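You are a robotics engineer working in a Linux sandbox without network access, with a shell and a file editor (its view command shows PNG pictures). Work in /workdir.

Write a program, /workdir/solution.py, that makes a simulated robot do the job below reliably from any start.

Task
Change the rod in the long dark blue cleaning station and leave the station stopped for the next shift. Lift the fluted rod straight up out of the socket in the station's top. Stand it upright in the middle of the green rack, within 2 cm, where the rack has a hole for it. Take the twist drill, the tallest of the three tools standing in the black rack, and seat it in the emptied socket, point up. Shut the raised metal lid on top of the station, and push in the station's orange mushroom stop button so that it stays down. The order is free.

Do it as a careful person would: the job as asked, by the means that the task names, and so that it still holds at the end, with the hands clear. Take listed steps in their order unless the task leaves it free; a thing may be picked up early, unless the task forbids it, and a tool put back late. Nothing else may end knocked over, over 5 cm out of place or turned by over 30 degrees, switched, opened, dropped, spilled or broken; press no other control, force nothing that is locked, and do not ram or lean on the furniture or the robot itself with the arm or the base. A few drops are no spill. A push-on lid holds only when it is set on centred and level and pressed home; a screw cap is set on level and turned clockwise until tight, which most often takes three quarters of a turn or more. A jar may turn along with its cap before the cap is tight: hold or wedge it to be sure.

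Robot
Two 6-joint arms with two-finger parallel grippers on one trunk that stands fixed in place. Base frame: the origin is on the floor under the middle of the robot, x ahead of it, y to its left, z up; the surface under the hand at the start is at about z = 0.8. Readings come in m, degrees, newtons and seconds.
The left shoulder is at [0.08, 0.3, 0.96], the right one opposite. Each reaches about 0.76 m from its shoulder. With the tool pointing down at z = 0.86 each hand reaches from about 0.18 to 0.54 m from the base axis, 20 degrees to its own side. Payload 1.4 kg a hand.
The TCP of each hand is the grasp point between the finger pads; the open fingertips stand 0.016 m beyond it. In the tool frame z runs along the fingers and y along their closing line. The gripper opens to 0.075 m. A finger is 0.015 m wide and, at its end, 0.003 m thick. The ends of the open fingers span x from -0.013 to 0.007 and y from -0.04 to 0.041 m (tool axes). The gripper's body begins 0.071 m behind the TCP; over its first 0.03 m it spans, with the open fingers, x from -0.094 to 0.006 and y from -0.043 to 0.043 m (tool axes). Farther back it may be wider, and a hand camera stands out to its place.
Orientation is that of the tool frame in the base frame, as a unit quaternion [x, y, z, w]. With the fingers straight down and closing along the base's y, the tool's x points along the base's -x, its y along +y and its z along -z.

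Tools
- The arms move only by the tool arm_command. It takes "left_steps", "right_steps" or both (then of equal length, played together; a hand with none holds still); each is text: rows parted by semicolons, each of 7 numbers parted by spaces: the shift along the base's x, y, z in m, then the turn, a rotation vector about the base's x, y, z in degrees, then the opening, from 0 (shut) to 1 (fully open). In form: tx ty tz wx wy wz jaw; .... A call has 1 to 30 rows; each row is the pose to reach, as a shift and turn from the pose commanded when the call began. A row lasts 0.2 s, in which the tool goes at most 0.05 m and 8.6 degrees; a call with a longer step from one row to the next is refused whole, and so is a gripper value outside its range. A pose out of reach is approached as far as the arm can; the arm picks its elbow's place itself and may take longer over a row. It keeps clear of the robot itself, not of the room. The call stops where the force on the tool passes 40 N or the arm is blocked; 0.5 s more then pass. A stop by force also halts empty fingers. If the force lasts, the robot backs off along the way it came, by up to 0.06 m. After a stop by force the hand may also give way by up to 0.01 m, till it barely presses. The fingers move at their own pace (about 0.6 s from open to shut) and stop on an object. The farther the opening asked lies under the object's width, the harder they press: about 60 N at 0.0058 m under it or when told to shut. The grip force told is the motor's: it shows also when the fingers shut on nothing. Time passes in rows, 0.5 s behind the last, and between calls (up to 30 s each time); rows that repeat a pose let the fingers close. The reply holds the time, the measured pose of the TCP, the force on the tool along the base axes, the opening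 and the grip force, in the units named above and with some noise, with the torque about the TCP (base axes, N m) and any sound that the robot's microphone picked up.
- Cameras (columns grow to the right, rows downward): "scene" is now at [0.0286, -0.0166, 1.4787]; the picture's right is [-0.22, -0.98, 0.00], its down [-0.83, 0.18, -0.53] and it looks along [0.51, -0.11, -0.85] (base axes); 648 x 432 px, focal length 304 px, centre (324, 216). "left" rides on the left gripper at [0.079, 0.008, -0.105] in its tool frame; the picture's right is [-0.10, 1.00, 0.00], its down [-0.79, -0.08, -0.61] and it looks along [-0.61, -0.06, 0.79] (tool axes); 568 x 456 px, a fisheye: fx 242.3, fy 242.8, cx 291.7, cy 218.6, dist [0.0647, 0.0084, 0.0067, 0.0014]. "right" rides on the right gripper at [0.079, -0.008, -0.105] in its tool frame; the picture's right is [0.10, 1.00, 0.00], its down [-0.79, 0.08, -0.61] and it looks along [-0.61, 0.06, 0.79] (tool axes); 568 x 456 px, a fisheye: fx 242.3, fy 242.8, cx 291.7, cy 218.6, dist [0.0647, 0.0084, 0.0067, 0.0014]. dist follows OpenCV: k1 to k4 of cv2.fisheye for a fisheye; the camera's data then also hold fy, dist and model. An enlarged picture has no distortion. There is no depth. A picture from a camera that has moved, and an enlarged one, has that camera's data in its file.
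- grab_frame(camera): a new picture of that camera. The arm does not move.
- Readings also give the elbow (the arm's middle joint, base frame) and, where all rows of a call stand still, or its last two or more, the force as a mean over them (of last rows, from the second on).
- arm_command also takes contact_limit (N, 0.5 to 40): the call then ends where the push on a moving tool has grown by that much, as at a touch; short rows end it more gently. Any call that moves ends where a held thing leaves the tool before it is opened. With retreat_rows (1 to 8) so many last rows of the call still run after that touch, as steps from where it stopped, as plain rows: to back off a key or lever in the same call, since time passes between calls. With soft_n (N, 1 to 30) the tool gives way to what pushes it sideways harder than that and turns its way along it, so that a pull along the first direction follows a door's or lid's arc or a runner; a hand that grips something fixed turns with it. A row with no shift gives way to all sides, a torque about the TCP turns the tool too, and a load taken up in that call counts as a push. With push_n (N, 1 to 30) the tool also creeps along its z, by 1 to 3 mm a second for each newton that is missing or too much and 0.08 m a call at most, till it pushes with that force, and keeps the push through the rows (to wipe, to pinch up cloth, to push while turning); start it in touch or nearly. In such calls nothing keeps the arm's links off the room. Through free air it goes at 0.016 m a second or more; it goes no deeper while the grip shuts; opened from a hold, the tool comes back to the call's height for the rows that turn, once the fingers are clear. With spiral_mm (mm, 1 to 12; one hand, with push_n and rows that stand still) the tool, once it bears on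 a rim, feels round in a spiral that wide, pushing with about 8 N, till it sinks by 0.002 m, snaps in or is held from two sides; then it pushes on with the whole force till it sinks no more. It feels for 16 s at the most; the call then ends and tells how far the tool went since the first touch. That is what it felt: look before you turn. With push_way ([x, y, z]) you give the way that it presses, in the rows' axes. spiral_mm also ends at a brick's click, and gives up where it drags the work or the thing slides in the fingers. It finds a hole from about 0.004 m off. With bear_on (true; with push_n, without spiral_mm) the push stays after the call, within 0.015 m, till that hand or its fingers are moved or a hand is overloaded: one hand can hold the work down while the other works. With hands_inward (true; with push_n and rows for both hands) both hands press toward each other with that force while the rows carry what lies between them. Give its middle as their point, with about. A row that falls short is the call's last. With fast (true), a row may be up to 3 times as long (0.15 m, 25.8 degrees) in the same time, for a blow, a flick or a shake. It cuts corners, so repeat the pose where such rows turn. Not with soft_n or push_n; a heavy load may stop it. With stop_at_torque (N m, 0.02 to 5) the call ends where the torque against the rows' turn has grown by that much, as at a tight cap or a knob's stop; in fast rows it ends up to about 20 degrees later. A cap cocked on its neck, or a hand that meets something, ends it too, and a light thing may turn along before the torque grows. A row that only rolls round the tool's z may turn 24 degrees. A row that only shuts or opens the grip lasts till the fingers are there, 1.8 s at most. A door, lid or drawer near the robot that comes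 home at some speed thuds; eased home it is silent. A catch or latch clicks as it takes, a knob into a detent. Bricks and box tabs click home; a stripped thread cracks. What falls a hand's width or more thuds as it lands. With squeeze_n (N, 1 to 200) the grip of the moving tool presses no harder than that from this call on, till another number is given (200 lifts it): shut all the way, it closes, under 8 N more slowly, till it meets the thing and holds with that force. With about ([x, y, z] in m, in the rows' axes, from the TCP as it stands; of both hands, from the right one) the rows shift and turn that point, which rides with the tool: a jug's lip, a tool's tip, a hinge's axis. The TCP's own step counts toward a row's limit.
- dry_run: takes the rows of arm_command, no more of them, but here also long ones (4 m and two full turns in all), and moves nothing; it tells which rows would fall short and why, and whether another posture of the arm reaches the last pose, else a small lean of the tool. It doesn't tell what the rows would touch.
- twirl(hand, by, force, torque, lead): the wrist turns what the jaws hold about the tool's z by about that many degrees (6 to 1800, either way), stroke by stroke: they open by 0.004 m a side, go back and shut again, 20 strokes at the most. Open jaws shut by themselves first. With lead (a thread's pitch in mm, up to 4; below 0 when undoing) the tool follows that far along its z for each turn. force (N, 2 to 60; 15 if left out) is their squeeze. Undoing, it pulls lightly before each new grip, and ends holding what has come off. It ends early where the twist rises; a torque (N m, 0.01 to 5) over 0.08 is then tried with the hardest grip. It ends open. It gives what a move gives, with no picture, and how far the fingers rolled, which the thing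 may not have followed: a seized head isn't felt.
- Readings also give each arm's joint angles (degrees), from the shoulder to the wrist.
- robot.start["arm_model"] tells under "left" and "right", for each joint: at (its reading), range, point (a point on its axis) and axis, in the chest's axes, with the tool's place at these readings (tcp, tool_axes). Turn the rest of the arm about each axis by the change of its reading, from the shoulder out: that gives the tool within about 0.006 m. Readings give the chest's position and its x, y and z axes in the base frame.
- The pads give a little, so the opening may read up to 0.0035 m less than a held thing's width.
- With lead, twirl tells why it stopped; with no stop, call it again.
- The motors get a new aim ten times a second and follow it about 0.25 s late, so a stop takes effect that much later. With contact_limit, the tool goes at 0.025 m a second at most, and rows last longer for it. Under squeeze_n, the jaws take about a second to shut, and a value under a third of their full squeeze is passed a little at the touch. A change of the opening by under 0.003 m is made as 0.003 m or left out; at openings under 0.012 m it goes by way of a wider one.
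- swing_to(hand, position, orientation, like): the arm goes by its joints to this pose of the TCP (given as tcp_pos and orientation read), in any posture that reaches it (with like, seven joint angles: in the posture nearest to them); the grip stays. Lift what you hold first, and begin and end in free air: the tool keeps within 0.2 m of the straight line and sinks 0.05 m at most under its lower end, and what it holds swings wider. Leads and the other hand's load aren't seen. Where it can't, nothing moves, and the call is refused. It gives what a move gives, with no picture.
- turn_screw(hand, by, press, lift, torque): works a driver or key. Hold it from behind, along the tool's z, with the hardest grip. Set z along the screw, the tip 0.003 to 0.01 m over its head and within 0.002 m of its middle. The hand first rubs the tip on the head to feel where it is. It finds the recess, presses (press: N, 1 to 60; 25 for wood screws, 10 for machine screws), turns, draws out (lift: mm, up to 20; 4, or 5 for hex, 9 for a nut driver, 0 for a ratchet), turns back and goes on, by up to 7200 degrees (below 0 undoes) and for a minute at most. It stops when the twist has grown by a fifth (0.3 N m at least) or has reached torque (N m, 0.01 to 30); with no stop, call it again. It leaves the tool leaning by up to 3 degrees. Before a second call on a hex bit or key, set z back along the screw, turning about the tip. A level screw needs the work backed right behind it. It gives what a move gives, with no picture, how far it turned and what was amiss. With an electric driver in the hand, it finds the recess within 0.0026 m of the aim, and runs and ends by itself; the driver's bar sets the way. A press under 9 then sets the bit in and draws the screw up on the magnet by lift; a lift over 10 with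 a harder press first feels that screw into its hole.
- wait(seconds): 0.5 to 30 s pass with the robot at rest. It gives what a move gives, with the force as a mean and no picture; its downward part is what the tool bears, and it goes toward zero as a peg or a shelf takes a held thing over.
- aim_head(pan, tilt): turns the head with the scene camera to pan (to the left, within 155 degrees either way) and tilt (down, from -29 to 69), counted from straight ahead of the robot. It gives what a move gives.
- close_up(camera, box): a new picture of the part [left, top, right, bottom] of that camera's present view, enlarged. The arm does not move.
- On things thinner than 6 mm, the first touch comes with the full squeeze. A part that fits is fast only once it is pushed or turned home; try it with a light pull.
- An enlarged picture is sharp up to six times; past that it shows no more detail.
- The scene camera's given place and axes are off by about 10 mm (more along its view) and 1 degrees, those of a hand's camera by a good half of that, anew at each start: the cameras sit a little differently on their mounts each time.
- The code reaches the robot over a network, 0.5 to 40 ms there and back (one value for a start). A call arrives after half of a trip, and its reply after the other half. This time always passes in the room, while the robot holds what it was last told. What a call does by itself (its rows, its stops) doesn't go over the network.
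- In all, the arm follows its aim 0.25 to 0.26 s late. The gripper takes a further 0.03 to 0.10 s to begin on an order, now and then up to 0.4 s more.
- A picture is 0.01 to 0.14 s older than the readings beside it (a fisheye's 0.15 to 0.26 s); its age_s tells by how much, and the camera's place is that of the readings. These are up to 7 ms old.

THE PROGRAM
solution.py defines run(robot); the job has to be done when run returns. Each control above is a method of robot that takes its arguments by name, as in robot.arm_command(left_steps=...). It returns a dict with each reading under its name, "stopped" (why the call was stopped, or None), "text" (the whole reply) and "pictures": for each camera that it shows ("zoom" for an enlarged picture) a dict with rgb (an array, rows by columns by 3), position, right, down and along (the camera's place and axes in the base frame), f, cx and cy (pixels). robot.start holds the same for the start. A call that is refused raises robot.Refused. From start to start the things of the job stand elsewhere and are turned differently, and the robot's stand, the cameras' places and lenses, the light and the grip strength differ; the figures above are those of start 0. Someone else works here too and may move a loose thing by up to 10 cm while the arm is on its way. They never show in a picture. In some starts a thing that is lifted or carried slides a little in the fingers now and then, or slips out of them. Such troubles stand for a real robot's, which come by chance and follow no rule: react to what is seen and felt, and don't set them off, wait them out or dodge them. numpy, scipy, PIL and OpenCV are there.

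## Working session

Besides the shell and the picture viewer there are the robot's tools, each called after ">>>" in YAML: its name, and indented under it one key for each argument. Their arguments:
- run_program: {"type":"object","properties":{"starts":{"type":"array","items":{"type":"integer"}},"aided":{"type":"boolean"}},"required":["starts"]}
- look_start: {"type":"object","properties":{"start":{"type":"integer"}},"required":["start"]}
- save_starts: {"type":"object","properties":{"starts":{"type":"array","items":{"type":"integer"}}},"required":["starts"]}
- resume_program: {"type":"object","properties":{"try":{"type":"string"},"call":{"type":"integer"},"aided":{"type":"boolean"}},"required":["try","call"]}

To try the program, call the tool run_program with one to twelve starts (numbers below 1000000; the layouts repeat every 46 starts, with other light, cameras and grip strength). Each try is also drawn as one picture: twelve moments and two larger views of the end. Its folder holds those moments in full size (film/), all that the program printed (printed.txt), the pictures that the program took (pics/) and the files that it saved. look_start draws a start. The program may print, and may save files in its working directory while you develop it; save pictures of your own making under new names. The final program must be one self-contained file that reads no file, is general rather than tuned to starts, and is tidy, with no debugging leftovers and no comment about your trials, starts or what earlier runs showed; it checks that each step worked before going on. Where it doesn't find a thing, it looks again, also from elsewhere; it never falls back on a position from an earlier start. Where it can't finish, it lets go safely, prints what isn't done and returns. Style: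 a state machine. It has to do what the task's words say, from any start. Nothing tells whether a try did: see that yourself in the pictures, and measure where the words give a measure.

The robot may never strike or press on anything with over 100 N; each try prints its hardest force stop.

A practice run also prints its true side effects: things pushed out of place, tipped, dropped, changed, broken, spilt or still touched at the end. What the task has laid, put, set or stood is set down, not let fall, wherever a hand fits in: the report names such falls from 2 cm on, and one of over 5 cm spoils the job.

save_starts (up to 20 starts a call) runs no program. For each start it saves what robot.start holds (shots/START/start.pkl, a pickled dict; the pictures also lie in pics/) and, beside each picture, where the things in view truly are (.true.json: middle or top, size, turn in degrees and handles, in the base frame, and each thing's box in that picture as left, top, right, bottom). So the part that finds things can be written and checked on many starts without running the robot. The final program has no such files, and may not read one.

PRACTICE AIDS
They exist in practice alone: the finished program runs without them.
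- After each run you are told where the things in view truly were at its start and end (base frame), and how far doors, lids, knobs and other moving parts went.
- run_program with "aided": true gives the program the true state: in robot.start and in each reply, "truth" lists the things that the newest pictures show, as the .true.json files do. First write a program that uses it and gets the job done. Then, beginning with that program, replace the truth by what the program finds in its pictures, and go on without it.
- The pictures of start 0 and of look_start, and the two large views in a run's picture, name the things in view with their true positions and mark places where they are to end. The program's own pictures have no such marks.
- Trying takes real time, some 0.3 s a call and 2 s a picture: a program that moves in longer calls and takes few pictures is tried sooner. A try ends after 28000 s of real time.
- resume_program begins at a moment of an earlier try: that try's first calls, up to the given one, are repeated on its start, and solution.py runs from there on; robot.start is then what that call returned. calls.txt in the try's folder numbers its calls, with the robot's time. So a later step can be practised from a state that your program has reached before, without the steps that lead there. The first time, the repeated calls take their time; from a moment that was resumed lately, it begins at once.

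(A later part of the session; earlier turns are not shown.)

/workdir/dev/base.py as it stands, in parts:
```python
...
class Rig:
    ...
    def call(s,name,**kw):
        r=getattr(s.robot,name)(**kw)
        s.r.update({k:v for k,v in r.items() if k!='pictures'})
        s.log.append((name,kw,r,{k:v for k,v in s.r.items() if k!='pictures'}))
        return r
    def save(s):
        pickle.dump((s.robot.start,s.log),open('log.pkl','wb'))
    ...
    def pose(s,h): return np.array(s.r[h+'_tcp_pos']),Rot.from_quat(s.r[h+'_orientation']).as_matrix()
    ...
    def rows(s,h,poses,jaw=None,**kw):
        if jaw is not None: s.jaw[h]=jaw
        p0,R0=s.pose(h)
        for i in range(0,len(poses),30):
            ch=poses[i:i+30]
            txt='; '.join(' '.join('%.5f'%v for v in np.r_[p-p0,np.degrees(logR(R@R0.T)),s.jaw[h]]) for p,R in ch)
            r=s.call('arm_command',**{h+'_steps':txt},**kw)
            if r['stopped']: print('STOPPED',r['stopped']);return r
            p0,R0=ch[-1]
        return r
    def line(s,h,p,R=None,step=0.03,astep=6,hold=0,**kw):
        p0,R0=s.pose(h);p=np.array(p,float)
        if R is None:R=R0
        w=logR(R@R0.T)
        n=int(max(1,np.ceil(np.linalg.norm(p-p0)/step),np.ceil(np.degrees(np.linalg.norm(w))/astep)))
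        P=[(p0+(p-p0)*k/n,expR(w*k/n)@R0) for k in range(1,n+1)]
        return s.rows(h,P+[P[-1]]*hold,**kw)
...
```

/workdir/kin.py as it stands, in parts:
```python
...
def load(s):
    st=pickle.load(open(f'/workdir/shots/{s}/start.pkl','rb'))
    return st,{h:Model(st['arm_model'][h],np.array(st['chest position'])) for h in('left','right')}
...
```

View /workdir/pics/m.png

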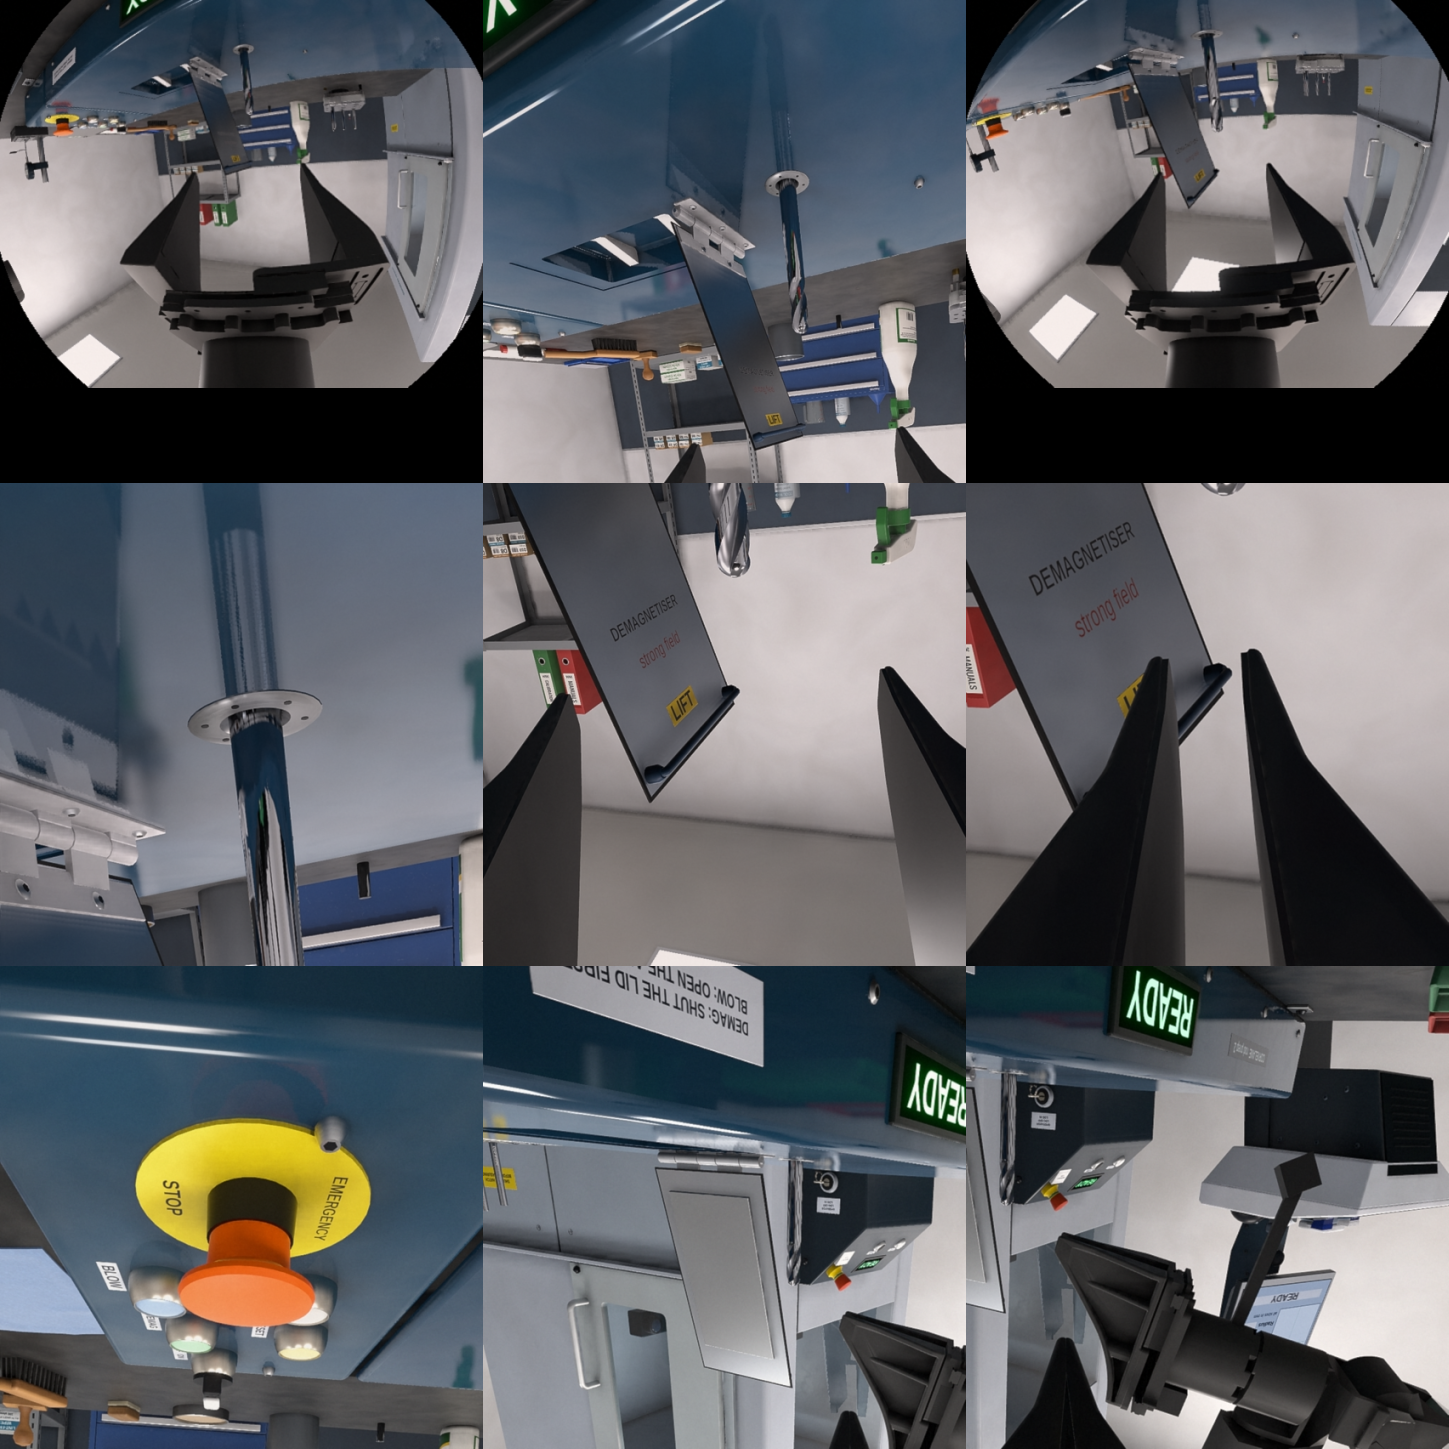

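```bash
cd /workdir; cat > dev/an4.py <<'E'
import sys;sys.path.insert(0,'/workdir/dev');sys.path.insert(0,'/workdir')
from vis import *
from PIL import Image,ImageDraw
W=Image.new('RGB',(1400,900),'white');d=ImageDraw.Draw(W)
run=sys.argv[1]
o=pickle.load(open(run+'/fr.pkl','rb'));C,A1,A2,Q=[np.degrees(np.array(x)) for x in zip(*o)]
for j in range(6):
    for s,ox in((slice(0,24),10),(slice(24,48),710)):
        m=C[s,j].mean();oy=75+150*j
        for k,(c,a,b) in enumerate(zip(C[s,j],A1[s,j],A2[s,j])):
            x=ox+28*k;d.line([x,oy-25*(c-m),x+26,oy-25*(c-m)],fill='blue',width=2);d.line([x+4,oy-25*(a-m),x+22,oy-25*(b-m)],fill='red',width=2)
    d.line([0,150*j,1400,150*j],fill='grey')
W.save('/workdir/pics/m.png')
E
python3 dev/an4.py runs/010_start6
```

```text
(no output)
```

View /workdir/pics/m.png

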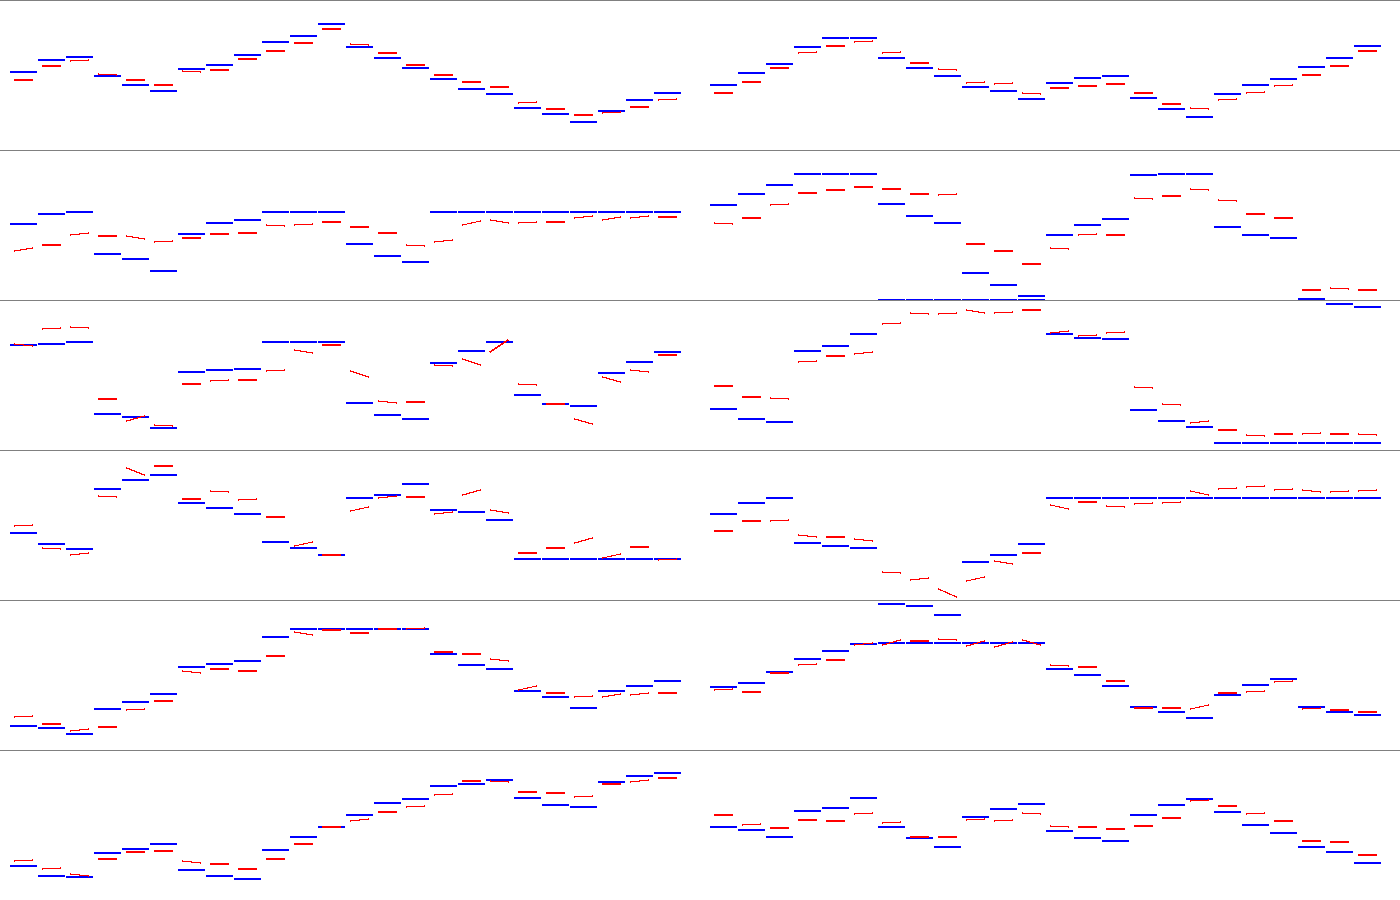

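```bash
cd /workdir; cat > solution.py <<'E'
import sys; sys.path.insert(0,'/workdir/dev')
from vis import *
def run(robot):
    g=Rig(robot)
    for h in('left','right'):
        p,R=g.pose(h);g.line(h,p+[0,0,0.1])
    h='left';p=np.array([0.69,0.19,0.99]);R=pose(-10,15)
    g.call('swing_to',hand=h,position=list(p),orientation=list(Rot.from_matrix(R).as_quat()))
    def rep(t):
        x,Rx_=g.pose(h);print('%-6s'%t,g.r['clock'],np.round(1000*(x-p),1),np.round(np.degrees(ik(1,x,Rx_)-ik(1,p,R)),2))
    def mv(d,n=1,**kw):
        nonlocal p
        g.call('arm_command',left_steps='; '.join('%f %f %f 0 0 0 1'%tuple(np.array(d)*(k+1)/n) for k in range(n)),**kw);p=p+d
    rep('swing')
    for k in range(3):g.call('wait',seconds=1);rep('wait')
    for k in range(4):mv([0,0,0]);rep('zero')
    mv([0,0,0],10);rep('zero10')
    for k in range(10):mv([0,0,-0.002]);rep('down2')
    for k in range(3):g.call('wait',seconds=1);rep('wait')
    mv([0,0,0.02],10);rep('up20')
    mv([0,0,-0.02],10);rep('dn20')
    mv([0,0,0.02],2);rep('up20f')
    mv([0,0,-0.02],2);rep('dn20f')
    for k in range(6):mv([0.001,0,0]);rep('x1')
    for k in range(6):mv([-0.001,0,0]);rep('x-1')
    for k in range(4):mv([0,0.001,0]);rep('y1')
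    mv([0,0,-0.02],10,contact_limit=15);rep('dn20c')
E
```

```text
(no output)
```

>>> run_program:
  starts: [6]

```text
start 6: the program ran to its end; ended at 47 s after 45 calls; force stops 0; side effects: none; picture: runs/011_start6/film.png
truly, at the start (base frame, m): fluted ball-nose rod middle [0.742, 0.061, 0.906], turned 0.0 degrees; finished rod rack middle [0.373, 0.115, 0.817], turned 126.0 degrees; carbide drill middle [0.45, -0.184, 0.852], turned 141.0 degrees; station rod socket top [0.742, 0.061, 0.856], turned 0.0 degrees; demagnetiser lid middle [0.764, 0.01, 0.946], turned to 105.0 degrees (shut 0.0, open 105.0); station emergency stop middle [0.696, -0.337, 0.899], slid to 0.0 (shut 0.0, open 0.006); short end mill middle [0.382, 0.168, 0.844], turned 126.0 degrees; short end mill middle [0.488, -0.184, 0.844], turned -125.0 degrees; thick end mill middle [0.535, 0.283, 0.81], turned -90.0 degrees; red rod tray middle [0.535, 0.295, 0.808], turned 0.0 degrees; grey rod tray middle [0.535, -0.32, 0.808], turned 0.0 degrees; incoming rod rack middle [0.45, -0.165, 0.817], turned 0.0 degrees; short end mill middle [0.412, -0.146, 0.844], turned 47.0 degrees; carbide rod blank middle [0.535, -0.358, 0.809], turned -90.0 degrees; green rod tray middle [0.535, 0.155, 0.808], turned 0.0 degrees; blow button middle [0.761, -0.372, 0.882], slid to -0.0 (shut 0.0, open 0.004)
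truly, at the end (base frame, m): fluted ball-nose rod middle [0.742, 0.061, 0.906], turned 0.0 degrees; finished rod rack middle [0.373, 0.115, 0.817], turned 126.0 degrees; carbide drill middle [0.45, -0.184, 0.852], turned 141.0 degrees; station rod socket top [0.742, 0.061, 0.856], turned 0.0 degrees; demagnetiser lid middle [0.764, 0.01, 0.946], turned to 105.0 degrees (shut 0.0, open 105.0); station emergency stop middle [0.696, -0.337, 0.899], slid to 0.0 (shut 0.0, open 0.006); short end mill middle [0.488, -0.184, 0.844], turned -125.0 degrees; short end mill middle [0.412, -0.146, 0.844], turned 47.0 degrees; green rod tray middle [0.535, 0.155, 0.808], turned 0.0 degrees; incoming rod rack middle [0.45, -0.165, 0.817], turned 0.0 degrees; grey rod tray middle [0.535, -0.32, 0.808], turned 0.0 degrees; carbide rod blank middle [0.535, -0.358, 0.809], turned -90.0 degrees; thick end mill middle [0.535, 0.283, 0.81], turned -90.0 degrees; red rod tray middle [0.535, 0.295, 0.808], turned 0.0 degrees; short end mill middle [0.382, 0.168, 0.844], turned 126.0 degrees; blow button middle [0.761, -0.372, 0.882], slid to -0.0 (shut 0.0, open 0.004)
truly, parts that move: demagnetiser lid turns from 0 (shut) to 105 (open) degrees: 105 at the start, 105 to 105 on the way, 105 at the end; station emergency stop slides from 0 (shut) to 6 (open) mm: 0 at the start, 0 to 0 on the way, 0 at the end; blow button slides from 0 (shut) to 4 (open) mm: -0 at the start, -0 to -0 on the way, -0 at the end
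.3 ]
zero   10.1 [ 0.4  1.7 11. ] [ 0.08 -0.85 -0.35  0.26 -0.23  0.3 ]
zero   10.8 [ 0.4  1.7 10.9] [ 0.08 -0.84 -0.34  0.24 -0.23  0.3 ]
zero   11.5 [ 0.4  1.7 10.8] [ 0.08 -0.83 -0.33  0.22 -0.23  0.3 ]
zero10 14.1 [ 0.4  1.6 10.6] [ 0.06 -0.82 -0.31  0.18 -0.24  0.3 ]
down2  14.8 [ 0.4  1.7 12. ] [ 0.08 -0.9  -0.65  0.77 -0.23  0.29]
down2  15.5 [0.9 1.1 8.8] [-0.02 -0.52 -0.82  0.88 -0.41  0.31]
down2  16.2 [1.  1.7 9.3] [ 0.11 -0.55 -0.96  1.15 -0.11  0.35]
down2  17.0 [1.2 1.8 8. ] [ 0.13 -0.43 -0.93  1.06 -0.11  0.35]
down2  17.7 [1.5 2.1 9.6] [ 0.11 -0.51 -1.02  1.08 -0.28  0.34]
down2  18.4 [1.1 1.6 8.6] [ 0.08 -0.5  -0.95  1.15 -0.22  0.25]
down2  19.2 [1.4 1.1 9.2] [ 0.05 -0.47 -1.15  1.33 -0.18  0.33]
down2  19.9 [1.4 1.6 9. ] [ 0.09 -0.5  -0.9   0.94 -0.21  0.26]
down2  20.6 [0.8 1.  9. ] [ 0.02 -0.62 -0.71  0.87 -0.21  0.34]
down2  21.4 [0.4 1.9 9.2] [ 0.1  -0.76 -0.52  0.82 -0.2   0.27]
wait   22.9 [0.3 1.9 9. ] [ 0.07 -0.75 -0.64  1.1  -0.32  0.31]
wait   24.4 [0.3 1.9 8.8] [ 0.07 -0.74 -0.62  1.06 -0.32  0.31]
wait   25.9 [0.1 1.9 8.5] [ 0.06 -0.76 -0.51  0.97 -0.33  0.31]
up20   28.6 [ -1.5   1.3 -11.5] [ 0.01  0.6   0.73 -0.22 -0.21  0.36]
dn20   31.1 [0.7 1.2 9.9] [ 0.04 -0.73 -0.75  1.02 -0.19  0.34]
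up20f  32.0 [ -1.5   1.7 -11.7] [ 0.05  0.62  0.6   0.04 -0.24  0.27]
dn20f  33.0 [0.5 2.  8.6] [ 0.08 -0.7  -0.49  0.73 -0.31  0.33]
x1     33.7 [-0.6  1.8  8.6] [ 0.04 -0.92 -0.11  0.57 -0.36  0.32]
x1     34.4 [-1.5  1.4  6.9] [ 0.03 -0.94  0.11  0.63 -0.19  0.32]
x1     35.2 [-2.2  1.6  5.7] [ 0.04 -1.    0.5   0.29 -0.18  0.32]
x1     35.9 [-2.1  1.6  5.4] [ 0.04 -0.95  0.5   0.25 -0.18  0.32]
x1     36.6 [-1.2  1.8  5.2] [ 0.02 -0.76  0.31  0.16 -0.36  0.3 ]
x1     37.4 [-0.8  0.8  5.9] [-0.08 -0.71  0.2   0.05 -0.47  0.29]
x-1    38.1 [0.2 1.5 6.6] [ 0.05 -0.58 -0.18  0.3  -0.25  0.25]
x-1    38.8 [1.1 0.7 6.3] [-0.01 -0.33 -0.53  0.41 -0.23  0.33]
x-1    39.5 [1.5 0.6 5. ] [-0.01 -0.13 -0.71  0.55 -0.24  0.31]
x-1    40.3 [1.9 0.6 4.1] [ 0.    0.03 -0.86  0.62 -0.22  0.31]
x-1    41.0 [1.6 0.5 0.9] [-0.01  0.26 -0.85  0.8  -0.22  0.27]
x-1    41.8 [ 1.9  0.4 -0.8] [-0.01  0.48 -0.96  0.85 -0.22  0.26]
y1     42.5 [ 1.1  0.5 -3. ] [-0.01  0.51 -0.78  0.95 -0.22  0.23]
y1     43.2 [ 0.9  0.1 -3.1] [-0.06  0.49 -0.72  0.92 -0.27  0.22]
y1     44.0 [ 1.3 -0.2 -3.3] [-0.14  0.6  -0.86  0.95 -0.5   0.18]
y1     44.7 [ 1.  -0.9 -3.6] [-0.18  0.59 -0.76  0.86 -0.38  0.19]
dn20c  47.2 [ 1.4 -1.2 10.6] [-0.18 -0.67 -0.88  0.93 -0.32  0.22]
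```

```bash
cd /workdir; head -22 $(ls -d runs/*|tail -1)/printed.txt
```

```text
swing  4.0 [ 0.5  1.8 11.5] [ 0.09 -0.86 -0.45  0.36 -0.22  0.3 ]
wait   5.5 [ 0.5  1.8 11.4] [ 0.09 -0.85 -0.43  0.34 -0.22  0.3 ]
wait   7.1 [ 0.4  1.8 11.2] [ 0.09 -0.86 -0.37  0.29 -0.22  0.3 ]
wait   8.6 [ 0.4  1.7 11.1] [ 0.08 -0.85 -0.36  0.27 -0.23  0.3 ]
zero   9.3 [ 0.4  1.7 11. ] [ 0.08 -0.85 -0.35  0.26 -0.23  0.3 ]
zero   10.1 [ 0.4  1.7 11. ] [ 0.08 -0.85 -0.35  0.26 -0.23  0.3 ]
zero   10.8 [ 0.4  1.7 10.9] [ 0.08 -0.84 -0.34  0.24 -0.23  0.3 ]
zero   11.5 [ 0.4  1.7 10.8] [ 0.08 -0.83 -0.33  0.22 -0.23  0.3 ]
zero10 14.1 [ 0.4  1.6 10.6] [ 0.06 -0.82 -0.31  0.18 -0.24  0.3 ]
down2  14.8 [ 0.4  1.7 12. ] [ 0.08 -0.9  -0.65  0.77 -0.23  0.29]
down2  15.5 [0.9 1.1 8.8] [-0.02 -0.52 -0.82  0.88 -0.41  0.31]
down2  16.2 [1.  1.7 9.3] [ 0.11 -0.55 -0.96  1.15 -0.11  0.35]
down2  17.0 [1.2 1.8 8. ] [ 0.13 -0.43 -0.93  1.06 -0.11  0.35]
down2  17.7 [1.5 2.1 9.6] [ 0.11 -0.51 -1.02  1.08 -0.28  0.34]
down2  18.4 [1.1 1.6 8.6] [ 0.08 -0.5  -0.95  1.15 -0.22  0.25]
down2  19.2 [1.4 1.1 9.2] [ 0.05 -0.47 -1.15  1.33 -0.18  0.33]
down2  19.9 [1.4 1.6 9. ] [ 0.09 -0.5  -0.9   0.94 -0.21  0.26]
down2  20.6 [0.8 1.  9. ] [ 0.02 -0.62 -0.71  0.87 -0.21  0.34]
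down2  21.4 [0.4 1.9 9.2] [ 0.1  -0.76 -0.52  0.82 -0.2   0.27]
wait   22.9 [0.3 1.9 9. ] [ 0.07 -0.75 -0.64  1.1  -0.32  0.31]
wait   24.4 [0.3 1.9 8.8] [ 0.07 -0.74 -0.62  1.06 -0.32  0.31]
wait   25.9 [0.1 1.9 8.5] [ 0.06 -0.76 -0.51  0.97 -0.33  0.31]
```

```bash
cd /workdir; ls; echo; cat dev/base.py; echo; cat dev/vis.py
```

```text
__pycache__
dev
kin.py
kin2.py
mont.py
pics
runs
shots
solution.py
start0
tab.py
tab2.py

import numpy as np, pickle, sys
sys.path.insert(0,'/workdir')
from scipy.spatial.transform import Rotation as Rot
from kin2 import *
np.set_printoptions(precision=4,suppress=True,linewidth=160)
def logR(R): return Rot.from_matrix(R).as_rotvec()
def expR(v): return Rot.from_rotvec(v).as_matrix()
def angles(side,j):
    j=np.radians(j)
    return np.array([-side*j[0],j[1],j[3],j[4],-side*(j[5]-np.pi/2),-side*j[6]])
class Rig:
    def __init__(s,robot):
        s.robot=robot;s.r=dict(robot.start);s.log=[];s.jaw={'left':1.0,'right':1.0}
    def call(s,name,**kw):
        r=getattr(s.robot,name)(**kw)
        s.r.update({k:v for k,v in r.items() if k!='pictures'})
        s.log.append((name,kw,r,{k:v for k,v in s.r.items() if k!='pictures'}))
        return r
    def save(s):
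        pickle.dump((s.robot.start,s.log),open('log.pkl','wb'))
    def side(s,h): return 1 if h=='left' else -1
    def pose(s,h): return np.array(s.r[h+'_tcp_pos']),Rot.from_quat(s.r[h+'_orientation']).as_matrix()
    def q(s,h): return angles(s.side(h),s.r[h+'_joint angles'])
    def rows(s,h,poses,jaw=None,**kw):
        if jaw is not None: s.jaw[h]=jaw
        p0,R0=s.pose(h)
        for i in range(0,len(poses),30):
            ch=poses[i:i+30]
            txt='; '.join(' '.join('%.5f'%v for v in np.r_[p-p0,np.degrees(logR(R@R0.T)),s.jaw[h]]) for p,R in ch)
            r=s.call('arm_command',**{h+'_steps':txt},**kw)
            if r['stopped']: print('STOPPED',r['stopped']);return r
            p0,R0=ch[-1]
        return r
    def line(s,h,p,R=None,step=0.03,astep=6,hold=0,**kw):
        p0,R0=s.pose(h);p=np.array(p,float)
        if R is None:R=R0
        w=logR(R@R0.T)
        n=int(max(1,np.ceil(np.linalg.norm(p-p0)/step),np.ceil(np.degrees(np.linalg.norm(w))/astep)))
        P=[(p0+(p-p0)*k/n,expR(w*k/n)@R0) for k in range(1,n+1)]
        return s.rows(h,P+[P[-1]]*hold,**kw)
    def joint(s,h,p,R,**kw):
        sd=s.side(h);a0=s.q(h);a1=ik(sd,np.array(p,float),R)
        assert margin(a1)>0,(p,a1)
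        n=2
        while True:
            P=[fk(sd,a0+(a1-a0)*k/n)[:2] for k in range(n+1)]
            if all(np.linalg.norm(b[0]-a[0])<0.04 and np.degrees(np.linalg.norm(logR(b[1]@a[1].T)))<7.5 for a,b in zip(P,P[1:])):break
            n+=1
        return s.rows(h,P[1:],**kw)
    def err(s,h,p,R):
        a,b=s.pose(h)
        return 'err mm %s deg %s F %s'%(np.round((a-p)*1000,1),np.round(np.degrees(logR(b@R.T)),2),s.r[h+'_ft_force'])
    def truth(s,name):
        for t in s.r['truth']['things'] if isinstance(s.r['truth'],dict) else s.r['truth']:
            if t['name']==name:return t
def px(p,X):
    d=np.array(X)-p['position'];z=d@p['along']
    return p['cx']+p['f']*(d@p['right'])/z, p['cy']+p['f']*(d@p['down'])/z
def chain(sd,a):
    p,R,P=fk(sd,a)
    y=Rz(a[0])[:,1];R4=Rz(a[0])@Ry(a[1]+a[2]+a[3])
    A=np.array([[0,0,1],y,y,y,R4[:,0],R[:,2]]);O=np.array([[0.06,0.3*sd,0.96],P[0],P[1],P[2],P[3],P[3]])
    return p,R,O,A
def extra(r): return [l for l in r['text'].split('\n') if not l.startswith(('left_','right_','chest','head')) and 'allow' not in l]

import numpy as np, cv2
from scipy.optimize import least_squares
from scipy import ndimage
from base import *
class View:
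    def __init__(s,pic):
        s.pic=pic;s.rgb=pic['rgb'];s.p=np.array(pic['position'],float)
        s.R=Rot.from_matrix(np.array([pic['right'],pic['down'],pic['along']]).T).as_matrix()
        s.f=pic['f'];s.fy=pic.get('fy',s.f);s.c=np.array([pic['cx'],pic['cy']]);s.k=np.array(pic['dist']) if pic.get('model')=='fisheye' else None
        s.grey=cv2.cvtColor(s.rgb,cv2.COLOR_RGB2GRAY).astype(np.float32)
    def project(s,X):
        d=(np.asarray(X,float)-s.p)@s.R
        if s.k is None:
            m=d[...,:2]/np.maximum(d[...,2:],1e-6)
        else:
            r=np.hypot(d[...,0],d[...,1])+1e-12;t=np.arctan2(r,d[...,2]);t2=t*t
            m=d[...,:2]*(t*(1+t2*(s.k[0]+t2*(s.k[1]+t2*(s.k[2]+t2*s.k[3]))))/r)[...,None]
        return m*[s.f,s.fy]+s.c-0.5
    def sample(s,X,img=None):
        uv=s.project(X).astype(np.float32)
        return cv2.remap(s.grey if img is None else img,uv[...,0],uv[...,1],cv2.INTER_LINEAR,borderMode=cv2.BORDER_CONSTANT,borderValue=float('nan') if img is None else 0)
    def plan(s,c,half,res,img=None):
        g=np.arange(-half,half+res/2,res);X=np.zeros((len(g),len(g),3))+c
        X[...,0]-=g[:,None];X[...,1]-=g[None,:]
        return s.sample(X,img),X
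def holes(v,c,half=0.13,res=0.0005,r=0.006):
    I,X=v.plan(c,half,res);bad=~np.isfinite(I);L=np.log(np.nan_to_num(I)+8)
    n=int(r*2/res);yy,xx=np.mgrid[-n:n+1,-n:n+1]*res;d=np.hypot(xx,yy);a=np.arctan2(yy,xx)
    inner=cv2.filter2D(L,-1,((d<0.7*r)/(d<0.7*r).sum()).astype(np.float32))
    outs=[]
    for k in range(8):
        m=(d>1.3*r)&(d<1.8*r)&(np.cos(a-k*np.pi/4)>np.cos(np.pi/7));outs.append(cv2.filter2D(L,-1,(m/m.sum()).astype(np.float32)))
    S=np.min(outs,0)-inner
    S[cv2.dilate(bad.astype(np.uint8),np.ones((2*n-6,2*n-6)))>0]=0
    pk=(S==ndimage.maximum_filter(S,int(2*r/res)))&(S>0.2)
    return X[pk],S[pk]
def refine(v,c,r=0.006):
    a=np.linspace(0,2*np.pi,40,endpoint=False);u=np.c_[np.cos(a),np.sin(a),0*a];rs=np.linspace(0.4*r,1.7*r,53)
    for _ in range(3):
        P=v.sample(c+u[:,None]*rs[None,:,None])
        if not np.isfinite(P).all():return None
        lo=np.median(P[:,:8]);hi=np.median(P[:,-6:],1);th=(lo+hi)/2
        k=np.array([np.nonzero(p<t)[0].max() if (p<t).any() else 0 for p,t in zip(P,th)]);k=np.clip(k,0,len(rs)-2);i=np.arange(len(a))
        e=rs[k]+(rs[1]-rs[0])*np.clip((th-P[i,k])/(P[i,k+1]-P[i,k]+1e-6),0,1)
        A=np.c_[np.ones_like(a),u[:,:2],np.cos(2*a),np.sin(2*a)];w=np.ones(len(a))
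        for _ in range(5):
            x=np.linalg.lstsq(A*w[:,None],e*w,rcond=None)[0];w=1/(1+((e-A@x)/0.0003)**2)
        c=c+[x[1],x[2],0]
    return c,x[0],w.mean()
def grid(nx,ny):return np.array([[(i-(nx-1)/2)*0.038,(j-(ny-1)/2)*0.038,0] for i in range(nx) for j in range(ny)])
def pnp(v,X,uv,prior=None):
    p0,R0=v.p.copy(),v.R.copy()
    def f(x):
        v.p=p0+x[:3];v.R=expR(x[3:])@R0
        return np.r_[(v.project(X)-uv).ravel(),x[:3]/0.1,x[3:]/0.3]
    o=least_squares(f,np.zeros(6),loss='soft_l1',f_scale=0.5);f(o.x)
    return o
```

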